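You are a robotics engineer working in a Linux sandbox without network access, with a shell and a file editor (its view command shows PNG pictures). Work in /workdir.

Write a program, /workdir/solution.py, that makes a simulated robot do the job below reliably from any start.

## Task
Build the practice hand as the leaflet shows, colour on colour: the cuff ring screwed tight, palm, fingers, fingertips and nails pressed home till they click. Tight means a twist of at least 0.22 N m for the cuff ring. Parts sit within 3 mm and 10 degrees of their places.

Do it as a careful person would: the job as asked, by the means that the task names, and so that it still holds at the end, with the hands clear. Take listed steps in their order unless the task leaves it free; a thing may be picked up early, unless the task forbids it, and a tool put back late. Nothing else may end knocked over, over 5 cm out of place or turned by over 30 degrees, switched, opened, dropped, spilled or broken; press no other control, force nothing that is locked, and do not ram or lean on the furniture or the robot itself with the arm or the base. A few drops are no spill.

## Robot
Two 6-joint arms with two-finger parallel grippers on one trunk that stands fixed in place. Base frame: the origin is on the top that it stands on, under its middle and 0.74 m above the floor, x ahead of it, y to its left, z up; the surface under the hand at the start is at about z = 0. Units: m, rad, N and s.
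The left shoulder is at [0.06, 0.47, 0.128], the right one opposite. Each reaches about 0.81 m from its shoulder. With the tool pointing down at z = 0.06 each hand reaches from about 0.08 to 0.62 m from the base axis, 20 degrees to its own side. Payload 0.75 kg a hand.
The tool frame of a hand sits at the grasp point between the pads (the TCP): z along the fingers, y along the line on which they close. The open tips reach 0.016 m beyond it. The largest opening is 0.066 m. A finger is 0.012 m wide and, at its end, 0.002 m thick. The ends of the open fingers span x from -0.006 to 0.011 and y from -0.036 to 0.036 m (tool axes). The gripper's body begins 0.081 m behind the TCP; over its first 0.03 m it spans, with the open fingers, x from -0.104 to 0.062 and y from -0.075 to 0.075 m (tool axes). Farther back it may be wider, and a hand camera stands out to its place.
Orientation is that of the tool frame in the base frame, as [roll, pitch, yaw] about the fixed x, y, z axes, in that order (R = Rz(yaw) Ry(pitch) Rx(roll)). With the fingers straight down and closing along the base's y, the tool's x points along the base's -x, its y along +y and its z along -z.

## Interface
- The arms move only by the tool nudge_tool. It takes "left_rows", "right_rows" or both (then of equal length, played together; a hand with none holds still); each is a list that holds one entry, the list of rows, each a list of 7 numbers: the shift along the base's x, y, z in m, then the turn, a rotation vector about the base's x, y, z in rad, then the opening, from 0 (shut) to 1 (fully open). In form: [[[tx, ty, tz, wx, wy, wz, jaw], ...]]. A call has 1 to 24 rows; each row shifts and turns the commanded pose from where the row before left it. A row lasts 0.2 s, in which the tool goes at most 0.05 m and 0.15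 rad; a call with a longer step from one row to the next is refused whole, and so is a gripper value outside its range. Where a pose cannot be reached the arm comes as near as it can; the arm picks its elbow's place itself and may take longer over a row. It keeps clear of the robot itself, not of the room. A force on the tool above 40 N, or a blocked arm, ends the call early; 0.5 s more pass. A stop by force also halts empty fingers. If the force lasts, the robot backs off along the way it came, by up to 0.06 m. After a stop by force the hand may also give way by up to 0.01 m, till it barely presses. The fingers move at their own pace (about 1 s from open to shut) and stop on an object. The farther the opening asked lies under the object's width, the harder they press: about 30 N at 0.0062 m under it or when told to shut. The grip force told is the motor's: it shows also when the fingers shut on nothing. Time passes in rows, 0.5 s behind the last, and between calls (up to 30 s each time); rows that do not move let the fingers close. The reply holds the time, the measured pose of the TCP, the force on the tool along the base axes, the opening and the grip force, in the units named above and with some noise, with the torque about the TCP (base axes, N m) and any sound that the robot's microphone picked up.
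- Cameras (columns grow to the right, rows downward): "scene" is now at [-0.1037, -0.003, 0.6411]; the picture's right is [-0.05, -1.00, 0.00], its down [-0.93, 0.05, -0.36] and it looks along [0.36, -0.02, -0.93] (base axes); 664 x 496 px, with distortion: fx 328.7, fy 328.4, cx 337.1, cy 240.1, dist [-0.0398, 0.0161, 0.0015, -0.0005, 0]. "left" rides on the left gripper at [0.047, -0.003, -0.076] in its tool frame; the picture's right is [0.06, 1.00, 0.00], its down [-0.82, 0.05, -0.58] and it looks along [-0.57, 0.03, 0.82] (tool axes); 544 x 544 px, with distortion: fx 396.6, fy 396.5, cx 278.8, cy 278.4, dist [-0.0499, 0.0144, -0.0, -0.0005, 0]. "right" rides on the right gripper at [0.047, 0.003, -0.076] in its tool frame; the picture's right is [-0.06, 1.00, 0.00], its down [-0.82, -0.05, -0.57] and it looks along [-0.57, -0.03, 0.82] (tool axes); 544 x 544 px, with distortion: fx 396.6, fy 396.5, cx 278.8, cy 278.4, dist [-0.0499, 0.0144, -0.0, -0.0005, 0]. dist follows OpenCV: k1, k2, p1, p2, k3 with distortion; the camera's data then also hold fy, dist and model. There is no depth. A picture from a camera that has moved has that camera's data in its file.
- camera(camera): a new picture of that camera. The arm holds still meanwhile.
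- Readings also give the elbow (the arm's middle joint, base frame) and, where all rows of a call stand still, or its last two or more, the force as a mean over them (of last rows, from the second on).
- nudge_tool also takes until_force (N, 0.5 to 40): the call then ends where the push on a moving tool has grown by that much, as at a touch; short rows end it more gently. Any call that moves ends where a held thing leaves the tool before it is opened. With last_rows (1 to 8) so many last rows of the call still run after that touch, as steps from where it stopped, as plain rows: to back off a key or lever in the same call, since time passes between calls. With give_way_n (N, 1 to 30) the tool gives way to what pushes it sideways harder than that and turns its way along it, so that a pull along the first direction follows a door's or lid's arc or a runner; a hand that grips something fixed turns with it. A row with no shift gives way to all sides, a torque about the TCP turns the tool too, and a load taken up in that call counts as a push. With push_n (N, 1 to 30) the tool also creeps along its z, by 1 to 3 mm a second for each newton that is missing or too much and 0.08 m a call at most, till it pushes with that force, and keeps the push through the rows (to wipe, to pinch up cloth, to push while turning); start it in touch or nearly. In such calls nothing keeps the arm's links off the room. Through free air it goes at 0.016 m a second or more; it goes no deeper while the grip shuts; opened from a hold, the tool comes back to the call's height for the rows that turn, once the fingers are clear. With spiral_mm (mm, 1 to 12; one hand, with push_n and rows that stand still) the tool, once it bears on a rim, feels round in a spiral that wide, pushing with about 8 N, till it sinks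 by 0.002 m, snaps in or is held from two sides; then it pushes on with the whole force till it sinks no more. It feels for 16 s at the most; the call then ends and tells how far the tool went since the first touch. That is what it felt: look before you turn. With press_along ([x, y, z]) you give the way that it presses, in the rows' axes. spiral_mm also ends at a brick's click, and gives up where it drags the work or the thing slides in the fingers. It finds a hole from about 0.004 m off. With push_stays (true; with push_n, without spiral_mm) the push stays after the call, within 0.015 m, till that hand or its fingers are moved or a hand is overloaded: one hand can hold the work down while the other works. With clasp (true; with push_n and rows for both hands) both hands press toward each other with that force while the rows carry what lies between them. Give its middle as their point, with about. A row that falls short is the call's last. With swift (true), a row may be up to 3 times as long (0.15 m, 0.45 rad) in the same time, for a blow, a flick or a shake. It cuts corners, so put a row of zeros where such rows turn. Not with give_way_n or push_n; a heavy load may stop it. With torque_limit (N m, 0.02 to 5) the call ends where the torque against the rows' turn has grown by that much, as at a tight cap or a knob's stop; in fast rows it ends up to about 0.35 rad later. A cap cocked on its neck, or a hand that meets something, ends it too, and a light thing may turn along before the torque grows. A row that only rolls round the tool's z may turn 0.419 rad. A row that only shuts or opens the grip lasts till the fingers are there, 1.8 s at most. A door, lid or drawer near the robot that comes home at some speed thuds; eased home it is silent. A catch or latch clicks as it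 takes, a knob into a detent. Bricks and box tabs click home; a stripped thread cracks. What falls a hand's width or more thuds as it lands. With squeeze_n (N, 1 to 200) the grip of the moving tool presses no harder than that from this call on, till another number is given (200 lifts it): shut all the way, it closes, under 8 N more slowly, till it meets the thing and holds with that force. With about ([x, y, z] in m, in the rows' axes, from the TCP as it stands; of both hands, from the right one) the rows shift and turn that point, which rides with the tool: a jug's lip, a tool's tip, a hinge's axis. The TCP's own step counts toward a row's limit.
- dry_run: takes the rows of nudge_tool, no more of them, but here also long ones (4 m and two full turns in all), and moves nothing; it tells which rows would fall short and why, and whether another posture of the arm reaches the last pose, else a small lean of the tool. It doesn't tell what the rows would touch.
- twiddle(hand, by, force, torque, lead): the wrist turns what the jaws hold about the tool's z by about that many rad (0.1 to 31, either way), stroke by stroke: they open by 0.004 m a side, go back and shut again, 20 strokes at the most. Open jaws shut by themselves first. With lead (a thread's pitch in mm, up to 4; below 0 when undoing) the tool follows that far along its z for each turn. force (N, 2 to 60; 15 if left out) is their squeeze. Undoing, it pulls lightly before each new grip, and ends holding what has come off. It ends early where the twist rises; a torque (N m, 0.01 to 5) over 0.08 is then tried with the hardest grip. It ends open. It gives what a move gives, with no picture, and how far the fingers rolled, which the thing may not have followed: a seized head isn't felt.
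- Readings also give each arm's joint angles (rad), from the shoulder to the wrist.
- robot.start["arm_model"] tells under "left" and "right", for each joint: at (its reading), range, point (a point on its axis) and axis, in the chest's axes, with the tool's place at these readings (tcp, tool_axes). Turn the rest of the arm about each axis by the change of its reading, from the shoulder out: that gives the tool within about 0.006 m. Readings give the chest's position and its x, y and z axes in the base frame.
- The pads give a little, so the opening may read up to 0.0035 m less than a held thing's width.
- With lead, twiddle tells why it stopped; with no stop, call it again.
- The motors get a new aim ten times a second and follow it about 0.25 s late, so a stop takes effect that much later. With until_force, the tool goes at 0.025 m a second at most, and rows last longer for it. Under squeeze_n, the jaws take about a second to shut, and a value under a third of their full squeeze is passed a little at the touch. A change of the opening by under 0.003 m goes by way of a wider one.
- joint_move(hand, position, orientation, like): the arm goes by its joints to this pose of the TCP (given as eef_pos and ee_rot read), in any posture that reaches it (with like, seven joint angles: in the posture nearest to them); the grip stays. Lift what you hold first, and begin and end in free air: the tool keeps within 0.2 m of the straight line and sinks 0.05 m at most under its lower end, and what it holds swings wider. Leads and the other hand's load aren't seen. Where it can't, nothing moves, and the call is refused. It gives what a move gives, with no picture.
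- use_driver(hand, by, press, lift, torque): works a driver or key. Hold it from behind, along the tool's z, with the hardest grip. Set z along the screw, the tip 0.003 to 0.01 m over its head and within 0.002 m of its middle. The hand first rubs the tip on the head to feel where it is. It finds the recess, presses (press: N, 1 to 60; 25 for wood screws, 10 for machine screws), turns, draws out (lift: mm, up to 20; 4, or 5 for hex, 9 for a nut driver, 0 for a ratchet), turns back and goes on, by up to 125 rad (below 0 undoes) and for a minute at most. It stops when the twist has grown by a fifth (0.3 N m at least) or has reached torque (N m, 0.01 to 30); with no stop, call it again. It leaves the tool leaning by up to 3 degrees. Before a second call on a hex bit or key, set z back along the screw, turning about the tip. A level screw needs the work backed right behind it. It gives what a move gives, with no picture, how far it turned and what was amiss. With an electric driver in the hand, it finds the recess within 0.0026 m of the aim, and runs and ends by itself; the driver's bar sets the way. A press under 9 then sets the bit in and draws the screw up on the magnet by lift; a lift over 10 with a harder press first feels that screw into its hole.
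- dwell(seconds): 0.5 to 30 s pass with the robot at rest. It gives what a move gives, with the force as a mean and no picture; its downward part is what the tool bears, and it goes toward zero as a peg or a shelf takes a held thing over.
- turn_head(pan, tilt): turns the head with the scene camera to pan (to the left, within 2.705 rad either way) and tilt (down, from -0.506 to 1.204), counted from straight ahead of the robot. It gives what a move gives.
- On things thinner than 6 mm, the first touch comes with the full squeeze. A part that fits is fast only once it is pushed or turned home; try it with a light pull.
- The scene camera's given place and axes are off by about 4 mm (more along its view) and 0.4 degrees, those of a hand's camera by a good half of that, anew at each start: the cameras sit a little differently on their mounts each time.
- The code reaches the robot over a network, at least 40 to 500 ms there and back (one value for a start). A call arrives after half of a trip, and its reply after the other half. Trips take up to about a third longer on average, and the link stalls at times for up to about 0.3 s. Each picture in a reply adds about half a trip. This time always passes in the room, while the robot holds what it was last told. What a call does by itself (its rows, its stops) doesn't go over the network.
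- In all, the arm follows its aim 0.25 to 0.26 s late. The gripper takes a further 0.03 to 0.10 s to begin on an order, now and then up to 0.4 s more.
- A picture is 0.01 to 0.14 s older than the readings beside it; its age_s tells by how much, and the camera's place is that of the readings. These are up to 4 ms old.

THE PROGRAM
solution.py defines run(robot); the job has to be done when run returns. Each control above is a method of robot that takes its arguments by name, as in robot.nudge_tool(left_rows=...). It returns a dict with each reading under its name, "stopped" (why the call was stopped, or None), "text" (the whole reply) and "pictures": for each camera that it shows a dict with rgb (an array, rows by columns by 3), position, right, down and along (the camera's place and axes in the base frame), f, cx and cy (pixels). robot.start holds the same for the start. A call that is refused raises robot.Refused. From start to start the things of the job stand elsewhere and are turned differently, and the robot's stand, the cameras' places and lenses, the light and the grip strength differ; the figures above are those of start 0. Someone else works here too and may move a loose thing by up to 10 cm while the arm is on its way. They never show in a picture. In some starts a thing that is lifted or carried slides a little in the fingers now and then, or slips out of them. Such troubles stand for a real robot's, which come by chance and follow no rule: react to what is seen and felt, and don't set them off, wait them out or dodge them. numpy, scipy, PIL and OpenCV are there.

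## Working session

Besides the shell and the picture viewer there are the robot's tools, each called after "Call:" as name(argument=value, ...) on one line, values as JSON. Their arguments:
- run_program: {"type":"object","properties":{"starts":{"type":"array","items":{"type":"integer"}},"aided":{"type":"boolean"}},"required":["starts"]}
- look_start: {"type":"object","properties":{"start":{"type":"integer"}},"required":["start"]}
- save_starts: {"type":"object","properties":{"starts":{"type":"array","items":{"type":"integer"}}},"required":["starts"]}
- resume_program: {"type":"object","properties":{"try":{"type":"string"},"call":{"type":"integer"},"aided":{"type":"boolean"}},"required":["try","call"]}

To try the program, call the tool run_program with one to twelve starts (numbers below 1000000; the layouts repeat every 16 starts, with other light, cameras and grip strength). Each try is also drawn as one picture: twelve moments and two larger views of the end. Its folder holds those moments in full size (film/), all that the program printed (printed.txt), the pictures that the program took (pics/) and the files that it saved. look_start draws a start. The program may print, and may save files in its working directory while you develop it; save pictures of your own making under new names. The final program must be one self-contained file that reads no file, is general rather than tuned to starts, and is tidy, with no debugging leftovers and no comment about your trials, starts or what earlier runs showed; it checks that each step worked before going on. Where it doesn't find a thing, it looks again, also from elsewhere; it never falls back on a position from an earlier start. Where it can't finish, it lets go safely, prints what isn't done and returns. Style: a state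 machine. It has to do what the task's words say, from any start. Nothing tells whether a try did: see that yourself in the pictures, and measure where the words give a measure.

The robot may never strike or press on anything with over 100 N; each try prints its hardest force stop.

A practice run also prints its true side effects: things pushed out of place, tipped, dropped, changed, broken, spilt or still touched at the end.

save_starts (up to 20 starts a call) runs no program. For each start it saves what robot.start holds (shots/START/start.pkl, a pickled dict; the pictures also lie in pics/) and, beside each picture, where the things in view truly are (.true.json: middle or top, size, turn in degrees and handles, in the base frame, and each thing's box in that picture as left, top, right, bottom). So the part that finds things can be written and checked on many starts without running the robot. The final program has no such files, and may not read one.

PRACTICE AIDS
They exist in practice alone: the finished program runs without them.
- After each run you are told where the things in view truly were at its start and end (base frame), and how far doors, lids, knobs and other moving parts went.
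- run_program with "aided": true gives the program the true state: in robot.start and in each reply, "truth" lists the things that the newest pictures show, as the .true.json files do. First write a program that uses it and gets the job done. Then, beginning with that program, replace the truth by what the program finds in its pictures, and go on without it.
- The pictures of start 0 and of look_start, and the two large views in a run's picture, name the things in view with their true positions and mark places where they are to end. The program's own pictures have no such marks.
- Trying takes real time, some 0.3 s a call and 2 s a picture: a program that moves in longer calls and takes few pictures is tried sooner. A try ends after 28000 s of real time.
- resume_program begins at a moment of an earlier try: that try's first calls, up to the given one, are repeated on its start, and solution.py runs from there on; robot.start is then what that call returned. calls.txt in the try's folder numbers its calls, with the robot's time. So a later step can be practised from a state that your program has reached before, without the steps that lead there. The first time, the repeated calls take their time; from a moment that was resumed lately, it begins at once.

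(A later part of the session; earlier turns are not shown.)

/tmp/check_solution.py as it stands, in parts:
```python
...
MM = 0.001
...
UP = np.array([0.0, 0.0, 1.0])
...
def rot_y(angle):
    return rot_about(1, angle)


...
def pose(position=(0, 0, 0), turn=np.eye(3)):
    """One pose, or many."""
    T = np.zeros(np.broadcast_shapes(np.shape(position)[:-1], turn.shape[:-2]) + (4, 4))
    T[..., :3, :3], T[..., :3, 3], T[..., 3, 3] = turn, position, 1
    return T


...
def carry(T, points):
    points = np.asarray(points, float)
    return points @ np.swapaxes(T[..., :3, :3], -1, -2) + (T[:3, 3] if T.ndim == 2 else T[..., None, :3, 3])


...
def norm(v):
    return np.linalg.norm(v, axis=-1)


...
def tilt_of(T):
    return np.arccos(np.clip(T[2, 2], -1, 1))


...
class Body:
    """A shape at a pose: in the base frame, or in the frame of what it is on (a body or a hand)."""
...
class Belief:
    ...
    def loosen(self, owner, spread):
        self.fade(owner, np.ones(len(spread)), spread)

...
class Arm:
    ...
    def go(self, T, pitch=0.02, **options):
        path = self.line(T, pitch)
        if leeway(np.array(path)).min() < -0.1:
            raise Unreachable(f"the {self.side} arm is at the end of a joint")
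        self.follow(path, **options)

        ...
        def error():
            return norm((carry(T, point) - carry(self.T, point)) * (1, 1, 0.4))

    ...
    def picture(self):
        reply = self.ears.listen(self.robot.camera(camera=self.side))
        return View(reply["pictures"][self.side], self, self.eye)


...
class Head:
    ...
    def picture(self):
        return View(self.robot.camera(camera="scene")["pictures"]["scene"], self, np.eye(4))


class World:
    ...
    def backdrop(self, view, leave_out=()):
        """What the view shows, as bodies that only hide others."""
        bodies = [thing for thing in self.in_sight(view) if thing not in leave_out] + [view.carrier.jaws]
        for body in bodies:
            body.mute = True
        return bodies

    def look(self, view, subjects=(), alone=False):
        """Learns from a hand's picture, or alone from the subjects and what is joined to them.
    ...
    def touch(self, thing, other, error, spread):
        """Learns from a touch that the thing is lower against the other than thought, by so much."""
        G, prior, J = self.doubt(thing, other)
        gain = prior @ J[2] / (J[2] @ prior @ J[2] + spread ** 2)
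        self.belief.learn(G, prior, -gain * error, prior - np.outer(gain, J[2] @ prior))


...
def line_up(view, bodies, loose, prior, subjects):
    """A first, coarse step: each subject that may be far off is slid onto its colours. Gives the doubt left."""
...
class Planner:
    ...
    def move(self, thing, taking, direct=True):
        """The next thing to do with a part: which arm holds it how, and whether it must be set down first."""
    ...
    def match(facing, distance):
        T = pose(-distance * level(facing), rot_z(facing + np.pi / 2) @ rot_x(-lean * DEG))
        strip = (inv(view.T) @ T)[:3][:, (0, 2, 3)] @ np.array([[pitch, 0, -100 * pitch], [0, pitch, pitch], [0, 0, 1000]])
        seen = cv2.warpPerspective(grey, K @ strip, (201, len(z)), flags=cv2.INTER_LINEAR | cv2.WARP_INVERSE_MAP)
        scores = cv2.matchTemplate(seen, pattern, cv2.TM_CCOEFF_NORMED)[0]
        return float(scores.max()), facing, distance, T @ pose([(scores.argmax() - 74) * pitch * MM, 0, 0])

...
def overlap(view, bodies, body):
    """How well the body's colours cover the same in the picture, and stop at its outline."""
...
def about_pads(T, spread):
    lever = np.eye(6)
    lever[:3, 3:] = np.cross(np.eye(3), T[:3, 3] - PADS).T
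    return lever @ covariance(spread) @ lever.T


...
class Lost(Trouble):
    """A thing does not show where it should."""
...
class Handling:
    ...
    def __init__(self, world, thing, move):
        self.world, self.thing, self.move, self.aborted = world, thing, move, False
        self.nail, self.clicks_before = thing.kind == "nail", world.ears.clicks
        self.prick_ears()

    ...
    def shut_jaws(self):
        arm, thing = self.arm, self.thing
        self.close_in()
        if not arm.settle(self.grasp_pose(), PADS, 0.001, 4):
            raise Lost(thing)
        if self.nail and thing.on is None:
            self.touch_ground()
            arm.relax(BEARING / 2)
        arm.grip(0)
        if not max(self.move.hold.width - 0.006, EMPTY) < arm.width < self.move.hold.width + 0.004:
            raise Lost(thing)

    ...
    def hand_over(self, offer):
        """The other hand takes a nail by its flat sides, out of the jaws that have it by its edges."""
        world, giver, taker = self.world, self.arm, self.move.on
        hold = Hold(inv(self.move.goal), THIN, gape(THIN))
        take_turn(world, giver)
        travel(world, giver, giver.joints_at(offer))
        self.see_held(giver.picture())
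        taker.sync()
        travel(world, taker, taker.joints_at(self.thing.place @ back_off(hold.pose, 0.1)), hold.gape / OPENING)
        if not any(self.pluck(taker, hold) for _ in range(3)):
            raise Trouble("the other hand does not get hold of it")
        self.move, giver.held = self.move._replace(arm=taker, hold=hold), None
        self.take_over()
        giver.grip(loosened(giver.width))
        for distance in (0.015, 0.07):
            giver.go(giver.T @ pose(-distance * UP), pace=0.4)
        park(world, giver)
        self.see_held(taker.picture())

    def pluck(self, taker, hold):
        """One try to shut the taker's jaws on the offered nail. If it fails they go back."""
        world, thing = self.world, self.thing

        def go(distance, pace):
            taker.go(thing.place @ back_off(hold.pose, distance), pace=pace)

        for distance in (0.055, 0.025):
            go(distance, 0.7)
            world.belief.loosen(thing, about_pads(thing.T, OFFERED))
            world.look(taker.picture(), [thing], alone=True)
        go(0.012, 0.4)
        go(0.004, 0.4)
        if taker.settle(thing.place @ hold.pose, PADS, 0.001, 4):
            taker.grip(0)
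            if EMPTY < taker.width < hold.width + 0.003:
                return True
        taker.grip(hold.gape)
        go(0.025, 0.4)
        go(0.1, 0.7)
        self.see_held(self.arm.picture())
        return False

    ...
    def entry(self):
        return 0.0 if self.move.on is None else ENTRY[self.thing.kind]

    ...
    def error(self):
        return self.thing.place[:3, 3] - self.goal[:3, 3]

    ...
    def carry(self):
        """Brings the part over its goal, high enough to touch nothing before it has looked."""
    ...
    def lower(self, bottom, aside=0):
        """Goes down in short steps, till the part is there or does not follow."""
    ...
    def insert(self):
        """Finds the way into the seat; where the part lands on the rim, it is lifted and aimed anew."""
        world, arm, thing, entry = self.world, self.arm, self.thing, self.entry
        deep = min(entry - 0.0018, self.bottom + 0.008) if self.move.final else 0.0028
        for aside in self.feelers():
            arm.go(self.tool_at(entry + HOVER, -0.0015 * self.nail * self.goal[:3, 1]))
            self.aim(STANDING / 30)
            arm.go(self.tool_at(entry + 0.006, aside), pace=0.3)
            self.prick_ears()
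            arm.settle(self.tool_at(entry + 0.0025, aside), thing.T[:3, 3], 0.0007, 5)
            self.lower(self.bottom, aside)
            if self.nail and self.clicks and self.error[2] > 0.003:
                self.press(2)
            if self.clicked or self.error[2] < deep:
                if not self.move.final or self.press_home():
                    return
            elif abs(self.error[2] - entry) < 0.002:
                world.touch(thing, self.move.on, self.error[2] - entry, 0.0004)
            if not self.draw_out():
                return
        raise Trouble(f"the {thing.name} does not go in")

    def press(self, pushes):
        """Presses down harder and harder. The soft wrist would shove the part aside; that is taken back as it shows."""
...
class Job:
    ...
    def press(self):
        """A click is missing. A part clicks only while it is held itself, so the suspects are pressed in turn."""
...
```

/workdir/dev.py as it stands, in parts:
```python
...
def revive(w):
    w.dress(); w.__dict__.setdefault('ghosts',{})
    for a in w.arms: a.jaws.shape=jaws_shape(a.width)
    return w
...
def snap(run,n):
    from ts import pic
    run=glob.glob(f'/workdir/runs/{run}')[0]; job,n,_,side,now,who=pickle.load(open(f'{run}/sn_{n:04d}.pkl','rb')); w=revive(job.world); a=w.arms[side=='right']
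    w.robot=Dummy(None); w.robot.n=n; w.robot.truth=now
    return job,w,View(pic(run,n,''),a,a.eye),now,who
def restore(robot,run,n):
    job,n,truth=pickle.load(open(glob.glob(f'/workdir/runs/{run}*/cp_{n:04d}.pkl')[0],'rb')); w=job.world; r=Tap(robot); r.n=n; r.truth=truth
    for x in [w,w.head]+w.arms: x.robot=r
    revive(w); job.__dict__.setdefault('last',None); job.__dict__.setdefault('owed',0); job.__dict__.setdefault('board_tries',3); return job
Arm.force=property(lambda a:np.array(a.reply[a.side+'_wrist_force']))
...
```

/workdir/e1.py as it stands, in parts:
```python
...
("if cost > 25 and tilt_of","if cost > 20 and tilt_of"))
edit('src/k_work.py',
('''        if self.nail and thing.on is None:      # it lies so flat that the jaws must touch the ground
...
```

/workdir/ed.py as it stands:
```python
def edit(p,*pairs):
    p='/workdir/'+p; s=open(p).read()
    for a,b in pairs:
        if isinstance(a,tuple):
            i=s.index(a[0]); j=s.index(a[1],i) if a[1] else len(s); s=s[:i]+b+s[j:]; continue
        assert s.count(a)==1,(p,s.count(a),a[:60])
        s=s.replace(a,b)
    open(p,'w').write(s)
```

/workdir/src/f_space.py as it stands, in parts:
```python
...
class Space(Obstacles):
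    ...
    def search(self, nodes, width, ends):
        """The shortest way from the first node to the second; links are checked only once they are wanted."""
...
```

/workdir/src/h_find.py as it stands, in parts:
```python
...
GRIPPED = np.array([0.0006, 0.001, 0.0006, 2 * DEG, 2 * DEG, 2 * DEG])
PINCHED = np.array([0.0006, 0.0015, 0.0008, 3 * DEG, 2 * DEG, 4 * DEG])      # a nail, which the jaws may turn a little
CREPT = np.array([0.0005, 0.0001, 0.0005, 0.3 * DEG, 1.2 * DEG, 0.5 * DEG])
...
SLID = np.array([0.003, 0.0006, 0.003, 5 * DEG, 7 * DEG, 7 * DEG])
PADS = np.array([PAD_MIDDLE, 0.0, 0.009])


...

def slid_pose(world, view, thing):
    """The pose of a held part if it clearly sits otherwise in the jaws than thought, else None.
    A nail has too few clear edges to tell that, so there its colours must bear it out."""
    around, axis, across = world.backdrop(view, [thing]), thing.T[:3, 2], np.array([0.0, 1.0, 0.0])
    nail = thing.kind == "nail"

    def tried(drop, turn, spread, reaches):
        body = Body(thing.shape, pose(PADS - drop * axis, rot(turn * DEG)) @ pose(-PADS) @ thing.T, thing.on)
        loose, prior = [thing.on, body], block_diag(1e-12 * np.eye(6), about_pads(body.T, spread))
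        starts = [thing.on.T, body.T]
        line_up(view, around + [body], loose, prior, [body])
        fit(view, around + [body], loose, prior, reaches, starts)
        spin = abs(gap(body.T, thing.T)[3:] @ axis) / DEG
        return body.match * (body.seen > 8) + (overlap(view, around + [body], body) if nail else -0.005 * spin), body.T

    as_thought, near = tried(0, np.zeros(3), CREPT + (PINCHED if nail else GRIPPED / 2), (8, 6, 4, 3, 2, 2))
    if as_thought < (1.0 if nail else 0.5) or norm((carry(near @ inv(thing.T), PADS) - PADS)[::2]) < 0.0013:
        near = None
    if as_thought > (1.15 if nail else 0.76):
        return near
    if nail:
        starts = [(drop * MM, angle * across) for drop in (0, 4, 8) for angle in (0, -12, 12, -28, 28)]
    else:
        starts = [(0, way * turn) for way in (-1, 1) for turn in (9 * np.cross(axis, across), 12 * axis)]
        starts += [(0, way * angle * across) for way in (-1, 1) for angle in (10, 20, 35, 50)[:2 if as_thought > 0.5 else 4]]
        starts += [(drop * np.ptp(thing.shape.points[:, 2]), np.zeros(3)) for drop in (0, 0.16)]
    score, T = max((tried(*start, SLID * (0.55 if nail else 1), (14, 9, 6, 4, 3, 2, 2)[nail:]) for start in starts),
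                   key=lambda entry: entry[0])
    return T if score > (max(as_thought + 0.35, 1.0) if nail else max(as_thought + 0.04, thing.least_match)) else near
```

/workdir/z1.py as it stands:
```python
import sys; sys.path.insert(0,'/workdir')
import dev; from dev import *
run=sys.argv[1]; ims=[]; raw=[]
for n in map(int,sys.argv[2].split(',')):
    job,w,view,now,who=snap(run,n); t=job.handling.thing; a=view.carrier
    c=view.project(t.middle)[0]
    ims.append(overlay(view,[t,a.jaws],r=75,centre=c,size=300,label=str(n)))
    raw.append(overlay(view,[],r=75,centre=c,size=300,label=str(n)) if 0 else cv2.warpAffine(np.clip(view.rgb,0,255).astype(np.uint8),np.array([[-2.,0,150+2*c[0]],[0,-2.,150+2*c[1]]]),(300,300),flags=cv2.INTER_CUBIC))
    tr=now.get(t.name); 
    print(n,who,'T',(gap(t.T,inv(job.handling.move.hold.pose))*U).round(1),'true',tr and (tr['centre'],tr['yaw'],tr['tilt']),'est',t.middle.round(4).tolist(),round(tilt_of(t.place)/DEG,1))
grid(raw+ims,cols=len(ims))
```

```bash
cd /workdir && cat > t_piv2.py <<'E'
import sys; sys.path.insert(0,'/workdir')
import dev; from dev import *
run=sys.argv[1]; T0=None
for n in map(int,sys.argv[2].split(',')):
    job,w,view,now,who=snap(run,n); h=job.handling; thing=h.thing
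    if T0 is None: T0=thing.T
    around=w.backdrop(view,[thing]); out=[]
    for ang in (-20,-16,-12,-8,-4,0,4,8,12,16,20):
        body=Body(thing.shape,pose(PADS,rot_y(ang*DEG))@pose(-PADS)@T0,thing.on)
        loose,prior=[thing.on,body],block_diag(1e-12*np.eye(6),about_pads(body.T,np.array([.0002,.0004,.0002,1*DEG,.2*DEG,1*DEG])))
        fit(view,around+[body],loose,prior,(4,3,2,2),[thing.on.T,body.T])
        out.append((body.match,overlap(view,around+[body],body)))
    out=np.array(out); print(n,'true',now[thing.name]['tilt'],'\n  m',out[:,0],'\n  o',out[:,1])
E
python3 t_piv2.py 048_start1034 765,785,816,838,853,873
```

```text
765 true 2 
  m [0.56 0.58 0.6  0.62 0.65 0.73 0.69 0.64 0.6  0.57 0.47] 
  o [0.47 0.54 0.56 0.59 0.65 0.68 0.65 0.63 0.63 0.63 0.62]
785 true 6 
  m [0.36 0.37 0.55 0.57 0.66 0.61 0.53 0.52 0.47 0.42 0.37] 
  o [0.55 0.55 0.58 0.64 0.6  0.55 0.53 0.53 0.54 0.54 0.54]
816 true 9 
  m [0.42 0.42 0.5  0.65 0.61 0.55 0.5  0.51 0.4  0.39 0.45] 
  o [0.51 0.57 0.6  0.62 0.54 0.47 0.45 0.45 0.46 0.47 0.48]
838 true 13 
  m [0.51 0.54 0.62 0.6  0.53 0.51 0.48 0.49 0.36 0.44 0.41] 
  o [0.58 0.62 0.67 0.61 0.58 0.58 0.59 0.61 0.6  0.59 0.57]
853 true 13 
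  m [0.43 0.43 0.48 0.43 0.39 0.38 0.33 0.33 0.33 0.26 0.29] 
  o [0.45 0.5  0.55 0.5  0.44 0.41 0.39 0.37 0.35 0.33 0.32]
873 true 19 
  m [0.27 0.27 0.28 0.25 0.23 0.19 0.18 0.18 0.18 0.18 0.18] 
  o [0.42 0.46 0.4  0.37 0.34 0.32 0.3  0.28 0.27 0.26 0.26]
```

```bash
cd /workdir && cp -r src old/src_1325 && python3 - <<'E'
from ed import edit
edit('src/h_find.py',
(("def slid_pose(world, view, thing):",None),
'''def held_fit(view, around, thing, drop, turn, spread, reaches):
    """How well a held part fits the picture, and at which pose, starting from one that is dropped and turned."""
    axis = thing.T[:3, 2]
    body = Body(thing.shape, pose(PADS - drop * axis, rot(turn * DEG)) @ pose(-PADS) @ thing.T, thing.on)
    loose, prior = [thing.on, body], block_diag(1e-12 * np.eye(6), about_pads(body.T, spread))
    starts = [thing.on.T, body.T]
    line_up(view, around + [body], loose, prior, [body])
    fit(view, around + [body], loose, prior, reaches, starts)
    spin = abs(gap(body.T, thing.T)[3:] @ axis) / DEG
    more = overlap(view, around + [body], body) if thing.kind == "nail" else -0.005 * spin
    return body.match * (body.seen > 8) + more, body.T


def pivoted_pose(world, view, nail):
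    """A pinched nail hardly slides, but a knock turns it about the pads. Only its length in the picture shows that."""
    around, angles = world.backdrop(view, [nail]), np.arange(-9, 10, 3)
    scores = np.array([held_fit(view, around, nail, 0, angle * ACROSS, PIVOTED, (4, 3, 2, 2))[0] for angle in angles])
    weights = np.exp((scores - 0.006 * np.abs(angles)) / 0.03)
    return pose(PADS, rot_y(weights @ angles / weights.sum() * DEG)) @ pose(-PADS) @ nail.T


def slid_pose(world, view, thing):
    """The pose of a held part if it clearly sits otherwise in the jaws than thought, else None.
    A nail has too few clear edges to tell that, so there its colours must bear it out."""
    around, axis, nail = world.backdrop(view, [thing]), thing.T[:3, 2], thing.kind == "nail"
    as_thought, near = held_fit(view, around, thing, 0, np.zeros(3), CREPT + (PINCHED if nail else GRIPPED / 2),
                                (8, 6, 4, 3, 2, 2))
    if as_thought < (1.0 if nail else 0.5) or norm((carry(near @ inv(thing.T), PADS) - PADS)[::2]) < 0.0013:
        near = None
    if as_thought > (1.15 if nail else 0.76):
        return near
    if nail:
        starts = [(drop * MM, angle * ACROSS) for drop in (0, 4, 8) for angle in (0, -12, 12, -28, 28)]
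    else:
        starts = [(0, way * turn) for way in (-1, 1) for turn in (9 * np.cross(axis, ACROSS), 12 * axis)]
        starts += [(0, way * angle * ACROSS) for way in (-1, 1) for angle in (10, 20, 35, 50)[:2 if as_thought > 0.5 else 4]]
        starts += [(drop * np.ptp(thing.shape.points[:, 2]), np.zeros(3)) for drop in (0, 0.16)]
    score, T = max((held_fit(view, around, thing, *start, SLID * (0.55 if nail else 1), (14, 9, 6, 4, 3, 2, 2)[nail:])
                    for start in starts), key=lambda entry: entry[0])
    return T if score > (max(as_thought + 0.35, 1.0) if nail else max(as_thought + 0.04, thing.least_match)) else near
'''),
("PADS = np.array([PAD_MIDDLE, 0.0, 0.009])\n","PIVOTED = np.array([0.0002, 0.0004, 0.0002, 1 * DEG, 0.2 * DEG, 1 * DEG])\nPADS = np.array([PAD_MIDDLE, 0.0, 0.009])\nACROSS = np.array([0.0, 1.0, 0.0])\n"))
E
grep -n "ACROSS" src/*.py | head; cat > t_piv3.py <<'E'
import sys; sys.path.insert(0,'/workdir')
import dev; from dev import *
for spec in sys.argv[1:]:
  run,ns=spec.split(':'); T=None
  for n in map(int,ns.split(',')):
    job,w,view,now,who=snap(run,n); h=job.handling; thing=h.thing; old=thing.T
    if T is None: T0=old
    else: thing.T=T
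    thing.T=pivoted_pose(w,view,thing); a=gap(thing.T,T0)[4]/DEG
    slid=slid_pose(w,view,thing)
    if slid is None: w.belief.loosen(thing,about_pads(thing.T,CREPT))
    else: w.put(thing.name,slid,about_pads(slid,1.5*GRIPPED),thing.on)
    ok=w.look(view,[thing],alone=True); T=thing.T
    tr=now.get(thing.name); print(run,n,'true tilt',tr and tr['tilt'],'pivot %.1f'%a,'after look',(gap(T,T0)*U).round(1),'m %.2f'%thing.match,'tilt est %.1f'%(tilt_of(thing.place)/DEG),'slid' if slid is not None else '')
E
python3 t_piv3.py 048_start1034:775,785,797,806,816,828,838,853,855,863,873,881,889 048_start1027:758,766 048_start1037:775,785 046_start1011:742,751 046_start1021:1302,1309 046_start1021:1380,1390 043_start35:698,710,721
```

```text
src/h_find.py:247:ACROSS = np.array([0.0, 1.0, 0.0])
src/h_find.py:272:    scores = np.array([held_fit(view, around, nail, 0, angle * ACROSS, PIVOTED, (4, 3, 2, 2))[0] for angle in angles])
src/h_find.py:288:        starts = [(drop * MM, angle * ACROSS) for drop in (0, 4, 8) for angle in (0, -12, 12, -28, 28)]
src/h_find.py:290:        starts = [(0, way * turn) for way in (-1, 1) for turn in (9 * np.cross(axis, ACROSS), 12 * axis)]
src/h_find.py:291:        starts += [(0, way * angle * ACROSS) for way in (-1, 1) for angle in (10, 20, 35, 50)[:2 if as_thought > 0.5 else 4]]
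048_start1034 775 true tilt 4 pivot -2.3 after look [-0.7 -0.1  0.6  0.  -2.  -0.3] m 0.70 tilt est 1.9 
048_start1034 785 true tilt 6 pivot -4.7 after look [-1.8 -0.   1.4 -0.  -4.7 -0.2] m 0.66 tilt est 3.7 
048_start1034 797 true tilt 4 pivot -4.4 after look [-1.5 -0.2  1.2  0.2 -4.1 -0.4] m 0.68 tilt est 2.4 
048_start1034 806 true tilt 5 pivot -4.2 after look [-1.7 -0.2  1.6  0.3 -4.7 -0.3] m 0.70 tilt est 3.1 
048_start1034 816 true tilt 9 pivot -8.1 after look [-3.1 -0.2  2.2  0.5 -7.9 -0.2] m 0.64 tilt est 5.8 
048_start1034 828 true tilt 12 pivot -10.7 after look [ -4.3  -0.3   2.6   0.7 -10.6  -0.2] m 0.59 tilt est 7.7 
048_start1034 838 true tilt 13 pivot -10.7 after look [ -4.5  -0.3   2.7   0.8 -11.2   0.1] m 0.64 tilt est 8.2 
048_start1034 853 true tilt 13 pivot -11.4 after look [ -4.7  -0.4   2.8   0.9 -11.6   0.1] m 0.43 tilt est 7.6 
048_start1034 855 true tilt 13 pivot -11.5 after look [ -4.7  -0.5   2.6   1.2 -11.9   0.1] m 0.54 tilt est 8.1 
048_start1034 863 true tilt 16 pivot -14.2 after look [ -5.5  -0.6   2.8   1.3 -13.8   0.2] m 0.40 tilt est 10.1 
048_start1034 873 true tilt 19 pivot -16.1 after look [ -6.5  -0.7   3.    1.4 -15.8   0.2] m 0.26 tilt est 11.0 
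048_start1034 881 true tilt 28 pivot -22.5 after look [ -9.4  -0.8   3.5   1.7 -22.6   0.3] m 0.38 tilt est 17.1 
048_start1034 889 true tilt 35 pivot -31.0 after look [-12.7  -1.1   3.6   2.1 -30.6   0.2] m 0.33 tilt est 25.1 
048_start1027 758 true tilt 2 pivot -0.0 after look [ 0.1 -0.  -0.  -0.   0.5  0. ] m 0.68 tilt est 0.4 
048_start1027 766 true tilt 2 pivot 0.5 after look [ 0.1 -0.  -0.1  0.   0.7 -0. ] m 0.68 tilt est 0.2 
048_start1037 775 true tilt 2 pivot -0.0 after look [-0.3  0.1  0.2 -0.2 -0.4 -0.2] m 0.62 tilt est 0.6 
048_start1037 785 true tilt 2 pivot -0.4 after look [-0.4  0.1  0.4 -0.3 -0.4 -0.4] m 0.58 tilt est 0.3 
046_start1011 742 true tilt 2 pivot 0.1 after look [ 0.1 -0.  -0.2  0.   0.8  0. ] m 0.65 tilt est 0.9 
046_start1011 751 true tilt 3 pivot 0.9 after look [ 0.1 -0.  -0.1  0.1  0.9  0. ] m 0.59 tilt est 0.3 
046_start1021 1302 true tilt 5 pivot 2.8 after look [ 1.2  0.1 -0.  -0.1  3.2 -0. ] m 0.65 tilt est 3.3 
046_start1021 1309 true tilt 4 pivot 3.0 after look [ 1.3  0.2  0.5 -0.3  3.3 -0.1] m 0.67 tilt est 1.8 
046_start1021 1380 true tilt 2 pivot -0.7 after look [-0.2  0.1  0.1 -0.2 -0.7  0.1] m 0.70 tilt est 0.8 
046_start1021 1390 true tilt 1 pivot -1.2 after look [-0.4  0.   0.2 -0.4 -1.1 -0. ] m 0.71 tilt est 1.0 
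043_start35 698 true tilt 1 pivot 0.2 after look [ 0.2  0.1 -0.2 -0.2  0.4  0.1] m 0.73 tilt est 0.2 
043_start35 710 true tilt 2 pivot 0.8 after look [ 0.5  0.3 -0.5 -0.6  1.   0.4] m 0.67 tilt est 1.0 
043_start35 721 true tilt 2 pivot 1.0 after look [ 0.7  0.4 -0.6 -1.   0.9  0.7] m 0.70 tilt est 0.2 
```

```bash
cd /workdir && python3 - <<'E'
from ed import edit
edit('src/k_work.py',
("""        self.nail, self.clicks_before = thing.kind == "nail", world.ears.clicks
""","""        self.nail, self.clicks_before, self.knocked = thing.kind == "nail", world.ears.clicks, False
"""),
("""            raise Lost(thing)
        slid = slid_pose(world, view, thing)
""","""            raise Lost(thing)
        if self.knocked and self.nail:
            thing.T, self.knocked = pivoted_pose(world, view, thing), False
        slid = slid_pose(world, view, thing)
"""),
("""            self.lower(self.bottom, aside)
            if self.nail and self.clicks and self.error[2] > 0.003:
                self.press(2)
""","""            self.lower(self.bottom, aside)
            landed, self.knocked = self.error[2], True
            if self.nail and self.clicks and landed > 0.003:
                self.press(2)
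"""),
("""            elif abs(self.error[2] - entry) < 0.002:
                world.touch(thing, self.move.on, self.error[2] - entry, 0.0004)
""","""            elif abs(landed - entry) < 0.0022:
                world.touch(thing, self.move.on, landed - entry, 0.0005)
"""))
edit('dev.py',("revive(w); job.__dict__.setdefault('last',None);","revive(w); job.__dict__.setdefault('suspects',[]); job.__dict__.setdefault('inspections',2);"))
E
python3 build.py /tmp/check_solution.py; python3 lg.py 048_start1037 616 705 | cut -c1-170;  python3 lg.py 048_start1038 494 540 | cut -c1-170; python3 lg.py 048_start1027 378 402 | cut -c1-170
```

```text
undefined set()
unused {None, 'survey', 'inspect', 'ready', 'choose', 'recover', 'turn_base', 'shift_board', '__getitem__', 'finish'}
set only set()
attrs? set()
3347 lines; long: 0
    let_go TRUE red tip [-1,1,1,-1] tilt 0
#616 SHIFT_BOARD the red tip
#616 APPROACH the purple nail r 3.4 L24 b0
   [629 nudge_tool] stopped in row 2 (right hand): the held thing left the tool; RESET
the purple nail: the right arm was stopped: stopped in row 2 (right hand): the held thing left the tool
#629 RECOVER the purple nail
    run missing [] bad [('base',[0.9,3.7,-6.4],-1,0),('wrist',[-0.1,3.8,-6.3],0,0)]
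#646 APPROACH the purple nail r 10.2 L90 b90 ->(0.02,-0.00)
    touch_ground [0,-0.7,2.1,-0.3,0.2,0] low 10.7
  SLID 661 purple nail [-4,0.4,-1.6,-0.2,-1.4,1.4]
    lift True in hand [-4.7,0.2,-3.9,0.8,0,1.2] w11.3
#661 HAND_OVER the purple nail
the purple nail: the other hand does not get hold of it
#703 RECOVER the purple nail
    let_go TRUE blue tip [0,0,1,0] tilt 0
#494 APPROACH the yellow tip l 10.7 L60 b80 ->(0.05,0.17)
  RESPIN 497 yellow tip [  -0.03    0.02    0.09 -179.29   -1.96    0.37]
#497 APPROACH the yellow tip l 10.4 L60 b260 ->(0.05,0.17)
    lift True in hand [-0.2,-0.1,-1,0,0.2,0] w16.6
    lower 516 off [-1,0.2,0,-0.4,0.6,-0.1] F [-2,1,14] w16.6
    let_go TRUE yellow tip [51,253,-198,-118] tilt 0
#521 APPROACH the yellow tip r 1.3 L24 b0
  look 527 r FAIL |yellow tip m0.44 n259
  look 527 r FAIL |yellow tip m0.43 n278
the yellow tip: the yellow tip is not where it was
#527 RECOVER the yellow tip
  RESPIN 536 yellow tip [ -0.58   0.04   0.06   0.08  -0.26 179.09]
#536 APPROACH the yellow tip l 4.7 L24 b180
    let_go TRUE red finger [0,-1,0,1] tilt 0
#378 APPROACH the green finger l 16 L66 b280 ->(0.36,0.35)
  look 383 l FAIL |green finger m0.01 n217
  look 383 l FAIL |green finger m0.01 n208
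the green finger: the green finger is not where it was
#383 RECOVER the green finger
  look 390 l FAIL |green finger m0.04 n139
  look 393 l FAIL |green finger m0.01 n208
  look 396 l FAIL |green finger m0.01 n220
    run missing [] bad [('base',[-4.5,-0.1,-6.4],1,0),('wrist',[-4.8,0,-6.4],1,0)]
#400 APPROACH the green finger l 16.7 L66 b270 ->(0.36,0.35)
```

```bash
cd /workdir && python3 lg.py 048_start1037 658 712 -v | cut -c1-170; ls runs/048_start1037/sn_06[5-9]* runs/048_start1037/sn_070* | sed 's/.*sn_//' | tr '\n' ' '
```

```text
    grip 658 w11.3 f33
  SLID 661 purple nail [-4,0.4,-1.6,-0.2,-1.4,1.4]
  look 661 r ok |purple nail m0.57 n88 d[0.4,-0.2,0.1,-0.2,1.5,0.2]
    lift True in hand [-4.7,0.2,-3.9,0.8,0,1.2] w11.3
#661 HAND_OVER the purple nail
  look 664 r ok |purple nail m0.44 n68 d[0.1,-0.1,0,0.3,0.2,-0.3]
  look 669 l ok |purple nail m0.27 n114 d[-0.1,-0.6,1.3,0.7,-1.2,-1.4]
  look 671 l ok |purple nail m0.27 n129 d[-0.6,0.1,0.6,1,-0.3,-0.7]
    settle 674 [-0.7,0.2,0.1]
    grip 675 w0 f26
  look 679 r ok |purple nail m0.39 n65 d[-1,0.6,0.2,-0.3,-0.4,-0.3]
  look 681 l ok |purple nail m0.26 n158 d[1.1,-1.1,2.6,-1.3,-2.2,-1.3]
  look 683 l ok |purple nail m0.27 n135 d[0.7,-0.1,0.2,-0.3,-0.5,-0.3]
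    settle 686 [0.5,-0.4,0.9]
    grip 687 w0 f26
  look 691 r ok |purple nail m0.37 n61 d[-0.5,0.1,0.1,-0.3,-0.6,0]
  look 693 l ok |purple nail m0.31 n121 d[0.5,-0.3,0.8,-0.3,-1,-0.7]
  look 695 l ok |purple nail m0.29 n125 d[0,0,0.2,0.1,0,-0.1]
    settle 698 [0.5,0.5,-0.3]
    grip 699 w0 f26
  look 703 r ok |purple nail m0.42 n57 d[0.1,0.1,0.2,-0.1,-0.9,0.1]
the purple nail: the other hand does not get hold of it
#703 RECOVER the purple nail
    grip 704 w11 f32
#704 CARRY the purple nail r 10.2 L90 b90 ->(0.10,-0.10)
  look 708 r ok |purple nail m0.49 n84 d[0,0.2,-0.6,-0.4,0,0.9]
#708 PUT the purple nail
0651.pkl 0661.pkl 0664.pkl 0669.pkl 0671.pkl 0679.pkl 0681.pkl 0683.pkl 0691.pkl 0693.pkl 0695.pkl 0703.pkl 0708.pkl 
```

```bash
cd /workdir && sed -i 's/r=75/r=110/g; s/\[-2.,0,150+2\*c\[0\]\],\[0,-2.,150+2\*c\[1\]\]/[-1.3636,0,150+1.3636*c[0]],[0,-1.3636,150+1.3636*c[1]]/' z1.py && python3 z1.py 048_start1037 661,664,669,671,683
```

```text
661 lift T [-0.2 -0.1 -2.2  0.4  0.1 -0.2] true None est [0.2337, -0.3006, 0.0422] 88.1
664 hand_over T [-4.7  0.2 -3.9  0.8 -0.   1.2] true None est [0.3913, -0.0703, 0.2322] 56.3
669 pluck T [-4.6  0.3 -3.9  1.2 -0.2  1.4] true None est [0.3914, -0.0704, 0.2322] 56.1
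671 pluck T [-4.6  0.3 -4.4  2.7  1.   1.4] true None est [0.3915, -0.0706, 0.2327] 57.1
683 pluck T [-5.5  0.1 -5.   3.9  4.4  1.4] true None est [0.3909, -0.0704, 0.234] 60.0
```

View /workdir/v/m.png

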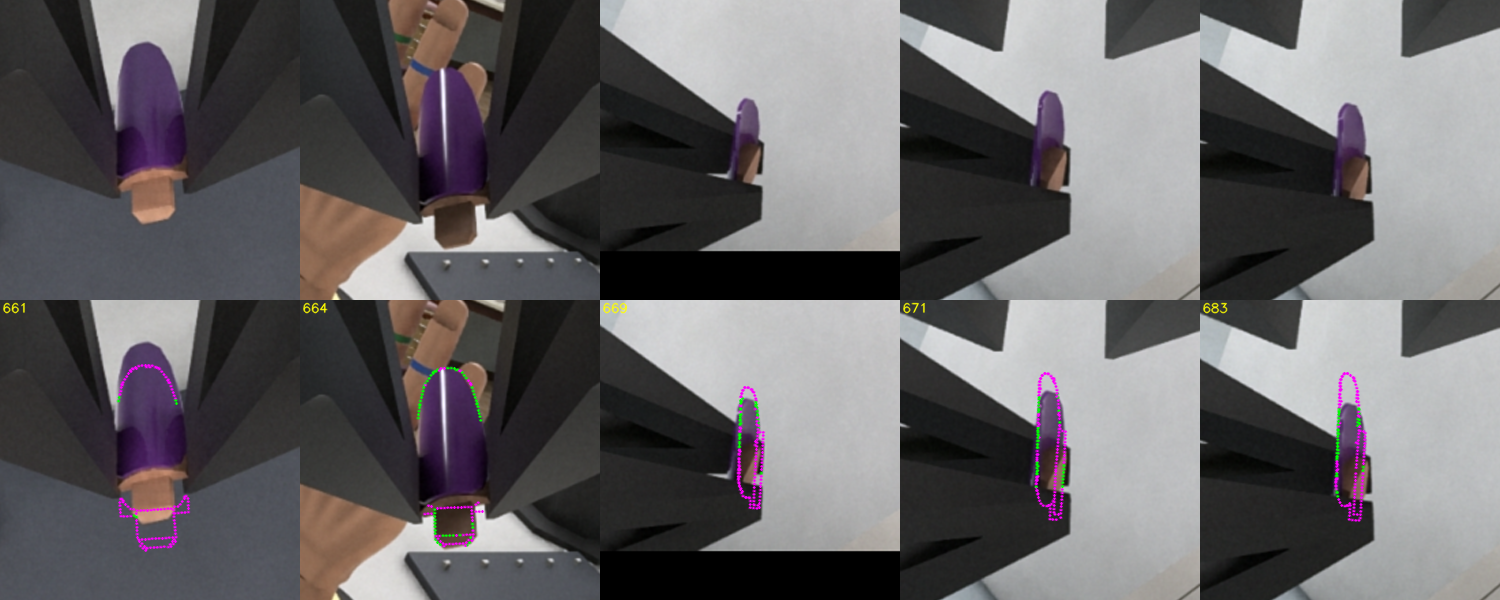

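```bash
cd /workdir && sed -n 1,135p src/g_plan.py; grep -n "def meeting" -A32 src/g_plan.py
```

```text
# ---------------------------------------------------------------- choosing holds, order and places

ENTRY = dict(wrist=0.012, ring=0.056, palm=0.013, finger=0.009, tip=0.009, nail=0.0064)  # length of the way in
HOVER = 0.011           # the height over the way in from which a part is aimed
PAD_MIDDLE = 0.0024
EYE = (0.047, 0.0, -0.076)      # about where a hand's camera sits in the tool's frame
BEARINGS = np.arange(36) * 10 * DEG
ROLL_HEIGHT = dict(base=0.0315, ring=0.0385)     # of the grasp point while the hand turns these

THIN = 0.003            # a nail between its flat sides
HANDOVER = 3.0          # what it costs to pass a nail from hand to hand
RAKING = 9.0            # and to draw it over the table

Hold = namedtuple("Hold", "pose width gape")
Move = namedtuple("Move", "cost arm hold on goal final")     # the goal is on that thing, that hand or the table
NO_MOVE = Move(np.inf, *[None] * 5)


def kind_of(name):
    return name.rpartition(" ")[2]


def relay_cost(name):
    """What it costs to set a part down and take it anew; a nail has to find a narrow slot for that."""
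    return 7.0 if kind_of(name) == "nail" else 4.0


def earlier_than(name):
    return PARTS[:PARTS.index(next(step for step in STEPS if name in step)[0])]


def leaning(bearing, lean):
    """The tool pointing down, then leant toward the bearing; the camera is below it for a lean above 0."""
    return rot_z(bearing) @ rot_y(-lean) @ DOWN


def hold_at(point, turn, depth):
    return pose(np.asarray(point) - turn @ (PAD_MIDDLE, 0, depth), turn)


def back_off(T, distance):
    """Away from the work: half up, half back along the fingers."""
    way = UP - T[..., :3, 2]
    return shifted(T, distance * way / norm(way)[..., None])


def grips_of(name):
    """Rows of: grip point, width, depth in the jaws (all mm), bearings allowed, and {lean: cost}.
    The steep holds are for parts that lie; the square ones only for dragging those or for handing them over."""
    kind, flat, edge, round_ = kind_of(name), (0, 18), (9, 27), range(36)
    upright = {-15: 1.2, 0: 0.4, 12: 0.05, 24: 0, 35: 0.3, 45: 0.9}
    steep, square = {-68: 2.0, -60: 2.2, 50: 2.0, 55: 1.8, 60: 1.8, 66: 2.2}, {-90: 3.0, 78: 3.0, 90: 3.0, 105: 3.3}
    if kind == "wrist":
        return [((0, 0, 27), 33, 6, flat, {0: 0.1, 12: 0, 24: 0.2, 35: 0.6, **steep, **square}),
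                ((0, 0, 27), 40, 6, (7, 8, 9, 10, 11, 25, 26, 27, 28, 29), {12: 2.5, **steep, **square})]
    if kind == "ring":
        return [((0, 0, 9), 57.6, 9.5, round_, {0: 0, 15: 1, 30: 1.5})]
    if kind == "palm":
        return [((2, 0, 78), 24, 6, flat, {-15: 0.8, 0: 0, 12: 0.05, 24: 0.3, 35: 0.8}),
                ((-9, -2, 103), 56.4, 11, edge, {**steep, 74: 2.4}),
                ((0.5, 0, 4), 43, 11, edge, {90: 3.0, 105: 3.0})]
    if kind == "board":
        return [((*DIM["palm peg"][:2], 17.5), DIM["palm peg"][4], 11, flat, {0: 0.1, 12: 0, 24: 0.3})]
    size = DIM[name]
    if kind == "finger":
        return [((0, 0, 18), 2 * size[0], 8, round_, upright),
                ((0.9 * size[2], 0, size[3] - 7), 2 * size[1], 11, round_, {**steep, **square})]
    if kind == "tip":
        return [((0, 0, 17), 2 * size[1], 8, round_, upright),
                ((0, 0, size[2] - 4), 2 * size[1], 11, round_, {**steep, **square})]
    slim = {-32: 7.5, -24: 7, -12: 6, 0: 3, 8: 0.5, 16: 0, 24: 0, 32: 0.3, 40: 1.2}
    return [((0, 1.5 - size[1], 26.5), THIN / MM, 8, flat, slim),
            ((0, -1.6, 8), size[0], 17, edge, {-102: 9, -90: 4.3, -78: 9, 78: 9, 90: 4, 102: 9})]


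class Holds:
    """The ways to hold a part: the tool's poses in the part's frame."""

    def __init__(self, name):
        rows = [(point, width, depth, bearings, lean, cost)
                for point, width, depth, bearings, leans in grips_of(name) for lean, cost in leans.items()]
        self.all_round = np.array([hold_at(np.array(point) * MM, leaning(BEARINGS, lean * DEG), depth * MM)
                                   for point, _, depth, _, lean, _ in rows])
        self.row, self.bearing = np.array([(r, b) for r, row in enumerate(rows) for b in row[3]]).T
        self.poses = self.all_round[self.row, self.bearing]
        self.row_width = np.array([row[1] for row in rows]) * MM
        self.width = self.row_width[self.row]
        self.lean, self.cost = np.array([row[4:] for row in rows], float)[self.row].T
        if kind_of(name) == "finger":       # jaws that close along a finger's bend tilt it
            self.cost = self.cost + 0.6 * np.abs(DIM[name][2] * np.sin(BEARINGS[self.bearing]))
        self.poor_view = np.select([np.abs(self.lean) > 75, self.lean >= 50, self.lean < -50], [np.inf, 4, 1.5], 0)

    def __getitem__(self, k):
        return Hold(self.poses[k], self.width[k], gape(self.width[k]))


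holds_of = lru_cache(None)(Holds)


def gape(width):
    return np.minimum(width + 0.015, OPENING)


def loosened(width):
    return np.minimum(width + 0.008, OPENING)


def way_to_take(T):
    return [T, back_off(T, 0.025), back_off(T, 0.055), shifted(T, 0.03 * UP)]


def way_to_seat(T, kind):
    above = shifted(T, (ENTRY[kind] + HOVER) * UP)
    return [T, above, back_off(above, 0.02), back_off(T, 0.035)]


@lru_cache(None)
def goal_of(name):
    """A part's place in the base's frame."""
    if name == "base":
        return np.eye(4)
    parent, T = seat_of(name)
    return goal_of(parent) @ T


@lru_cache(None)
def crowding(name, other):
    """The room that each hold on a part leaves to another part of the hand, on the way to its seat."""
    holds = holds_of(name)
    if other == seat_of(name)[0] and kind_of(name) == "nail":
        return np.full(len(holds.poses), PLENTY)
    blocks = Obstacles(blocks_of(shape_of(other), goal_of(other)))
    return np.min([blocks.hand_room(T, [holds.width, loosened(holds.width)])
                   for T in way_to_seat(goal_of(name) @ holds.poses, kind_of(name))[::3]], 0)

369:    def meeting(self, thing, move):
370-        """The tool's pose at which a held part is offered to the other hand."""
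371-        giver, taker, hold = move.arm, move.on, inv(move.goal)
372-        across = heading(taker.shoulder - giver.shoulder)
373-        bearing, lean, roll = (DEG * a.ravel() for a in np.meshgrid((-30, 0, 30), (30, 45, 60), np.arange(0, 360, 20)))
374-        points = np.stack(np.meshgrid((0.16, 0.24, 0.32, 0.4), (-0.08, 0, 0.08), (0.1, 0.17, 0.24, 0.32)), -1)
375-        offers = pose(points.reshape(-1, 1, 3), leaning(across + bearing, lean) @ rot_z(roll)).reshape(-1, 4, 4)
376-        offers = offers[(offers @ thing.T @ hold)[:, :3, 2] @ level(across) < -0.4]
377-        costs = 4 * offers[:, 2, 3]
378-        for arm, way in ((giver, [offers, offers @ pose(-0.08 * UP)]),
379-                         (taker, [offers @ thing.T @ back_off(hold, distance) for distance in (0, 0.1)])):
380-            unusual = norm(np.nan_to_num(arm.joints_at(way[0]) - PARKED)[:, 3:5])
381-            costs += self.space(arm, [thing.name]).strain(way, [OPENING]) + unusual
382-        if np.isinf(costs.min()):
383-            raise Unreachable("the hands have no room to meet")
384-        return offers[costs.argmin()]
385-
386-    def shedding(self, thing, move):
387-        """The last resort for a held part: the upright hand leaves it on a free spot, just as it hangs in the jaws."""
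388-        turns = leaning(BEARINGS, 0) @ thing.T[:3, :3]
389-        low = (thing.shape.points @ turns[0, 2]).min()
390-        goals = pose(np.reshape(self.free_spots(thing, 0.03), (-1, 1, 4, 4))[..., :3, 3] - low * UP, turns)
391-        costs = self.space(move.arm, [thing.name]).strain(way_to_take(shifted(goals @ inv(thing.T), 0.01 * UP)), [OPENING])
392-        costs += 0.2 * np.arange(len(goals))[:, None]
393-        if np.isinf(costs).all():
394-            raise Unreachable("there is no place for it")
395-        return move._replace(on=None, goal=goals.reshape(-1, 4, 4)[costs.argmin()], final=False)
396-
397-    def pressing(self, thing):
398-        """The move that takes hold of a part where it is seated."""
399-        holds, costs = holds_of(thing.name), self.seating(thing)
400-        a, k = np.unravel_index((costs + holds.cost).argmin(), costs.shape)
401-        return Move(costs[a, k], self.world.arms[a], holds[k], thing.on, seat_of(thing.name)[1], True)
```

```bash
cd /workdir && python3 - <<'E'
import glob,re
for f in sorted(glob.glob('runs/0[34]*/log.txt')):
    on=False
    for l in open(f):
        if re.match(r'#\d+ HAND_OVER',l): on=True; s=[f.split('/')[1],l.split()[0],l.split()[3]]; continue
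        if on and l.startswith('#'): on=False; print(*s,l.split()[1]); continue
        if on:
            m=re.search(r'grip \d+ (w\S+)',l)
            if m: s.append(m[1])
            m=re.search(r'look \d+ (\w) (\w+) \|\w+ nail (m\S+)',l)
            if m: s.append(m[1]+m[3][2:]+('!' if m[2]!='ok' else ''))
E
```

```text
036_start4 #960 purple r.64 l.36 l.42 w1.7 l.56 CARRY
037_start1 #187 red r.45 l.33 l.30 w4.0 l.66 RECOVER
037_start1 #275 red l.47 r.00! r.00! w4.3 r.63 CARRY
037_start1 #401 red r.44 l.27 l.31 w3.7 l.55 RECOVER
037_start11 #204 yellow l.68 r.42 r.23! w2.3 r.66 CARRY
037_start11 #336 yellow r.68 l.49 l.43 w2.9 l.74 RECOVER
037_start5 #175 red r.46 l.22! l.21! w3.6 RECOVER
037_start5 #273 red l.68 r.13! r.38 w5.6 r.33 CARRY
037_start7 #281 red r.43 l.26 l.39 w4.3 l.58 RECOVER
037_start7 #400 red l.54 r.35 r.36 w3.2 r.63 CARRY
038_start1 #170 green CARRY
038_start1 #289 green CARRY
038_start1 #316 green CARRY
038_start1 #373 green l.70 r.34 r.29 w1.5 r.64 CARRY
038_start11 #203 green r.66 l.43 l.48 w2.6 l.82 CARRY
038_start11 #342 green l.61 r.43 r.35 w3.2 r.18 CARRY
038_start5 #184 red r.49 l.45 l.30 w2.6 l.72 CARRY
038_start5 #253 red l.49 r.62 r.42 w3.6 r.58 CARRY
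038_start5 #355 purple CARRY
038_start5 #383 purple l.58 r.15! r.17! w2.3 RECOVER
038_start5 #439 purple r.63 l.30 l.35 w1.7 l.66 CARRY
038_start7 #163 red CARRY
038_start7 #215 red CARRY
038_start7 #241 red CARRY
038_start7 #293 red CARRY
038_start7 #319 red CARRY
038_start7 #344 red r.65 l.57 l.40 w3.5 l.67 CARRY
038_start7 #413 red l.54 r.35 r.46 w3.8 r.63 CARRY
040_start16 #606 purple r.65 l.33 l.35 w2.0 l.60 CARRY
040_start23 #807 green r.68 l.50 l.48 w2.6 l.61 CARRY
043_start26 #1130 purple l.64 r.35 r.41 w1.8 r.75 CARRY
043_start33 #1337 blue r.67 l.51 l.49 w2.2 l.46 CARRY
043_start46 #1065 purple r.61 l.00! l.31 w2.1 l.58 CARRY
048_start1034 #1083 blue r.62 l.55 l.48 w2.4 l.72 CARRY
048_start1037 #661 purple r.44 l.27 l.27 w0.0 r.39 l.26 l.27 w0.0 r.37 l.31 l.29 w0.0 r.42 RECOVER
048_start1037 #870 purple r.64 l.46 l.45 w1.7 l.78 CARRY
048_start1038 #794 yellow r.65 l.55 l.54 w2.7 l.80 CARRY
```

```bash
cd /workdir && python3 - <<'E'
from ed import edit
edit('src/k_work.py',
("""        if not any(self.pluck(taker, hold) for _ in range(3)):""","""        if not any(self.pluck(taker, hold, deeper * MM) for deeper in (0, 2.5, 4.5)):"""),
('''    def pluck(self, taker, hold):
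        """One try to shut the taker's jaws on the offered nail. If it fails they go back."""''',
'''    def pluck(self, taker, hold, deeper):
        """One try to shut the taker's jaws on the offered nail. If it fails they go back.
        Jaws that have only its thin end read as empty, so later tries reach deeper."""'''),
("""            world.look(taker.picture(), [thing], alone=True)
        go(0.012, 0.4)
""","""            world.look(taker.picture(), [thing], alone=True)
        thing.T = thing.T @ pose(-deeper * UP)
        go(0.012, 0.4)
"""))
E
python3 build.py /tmp/check_solution.py
```

```text
undefined set()
unused {None, 'shift_board', 'choose', 'recover', 'inspect', 'ready', 'survey', 'turn_base', '__getitem__', 'finish'}
set only set()
attrs? set()
3349 lines; long: 0
```

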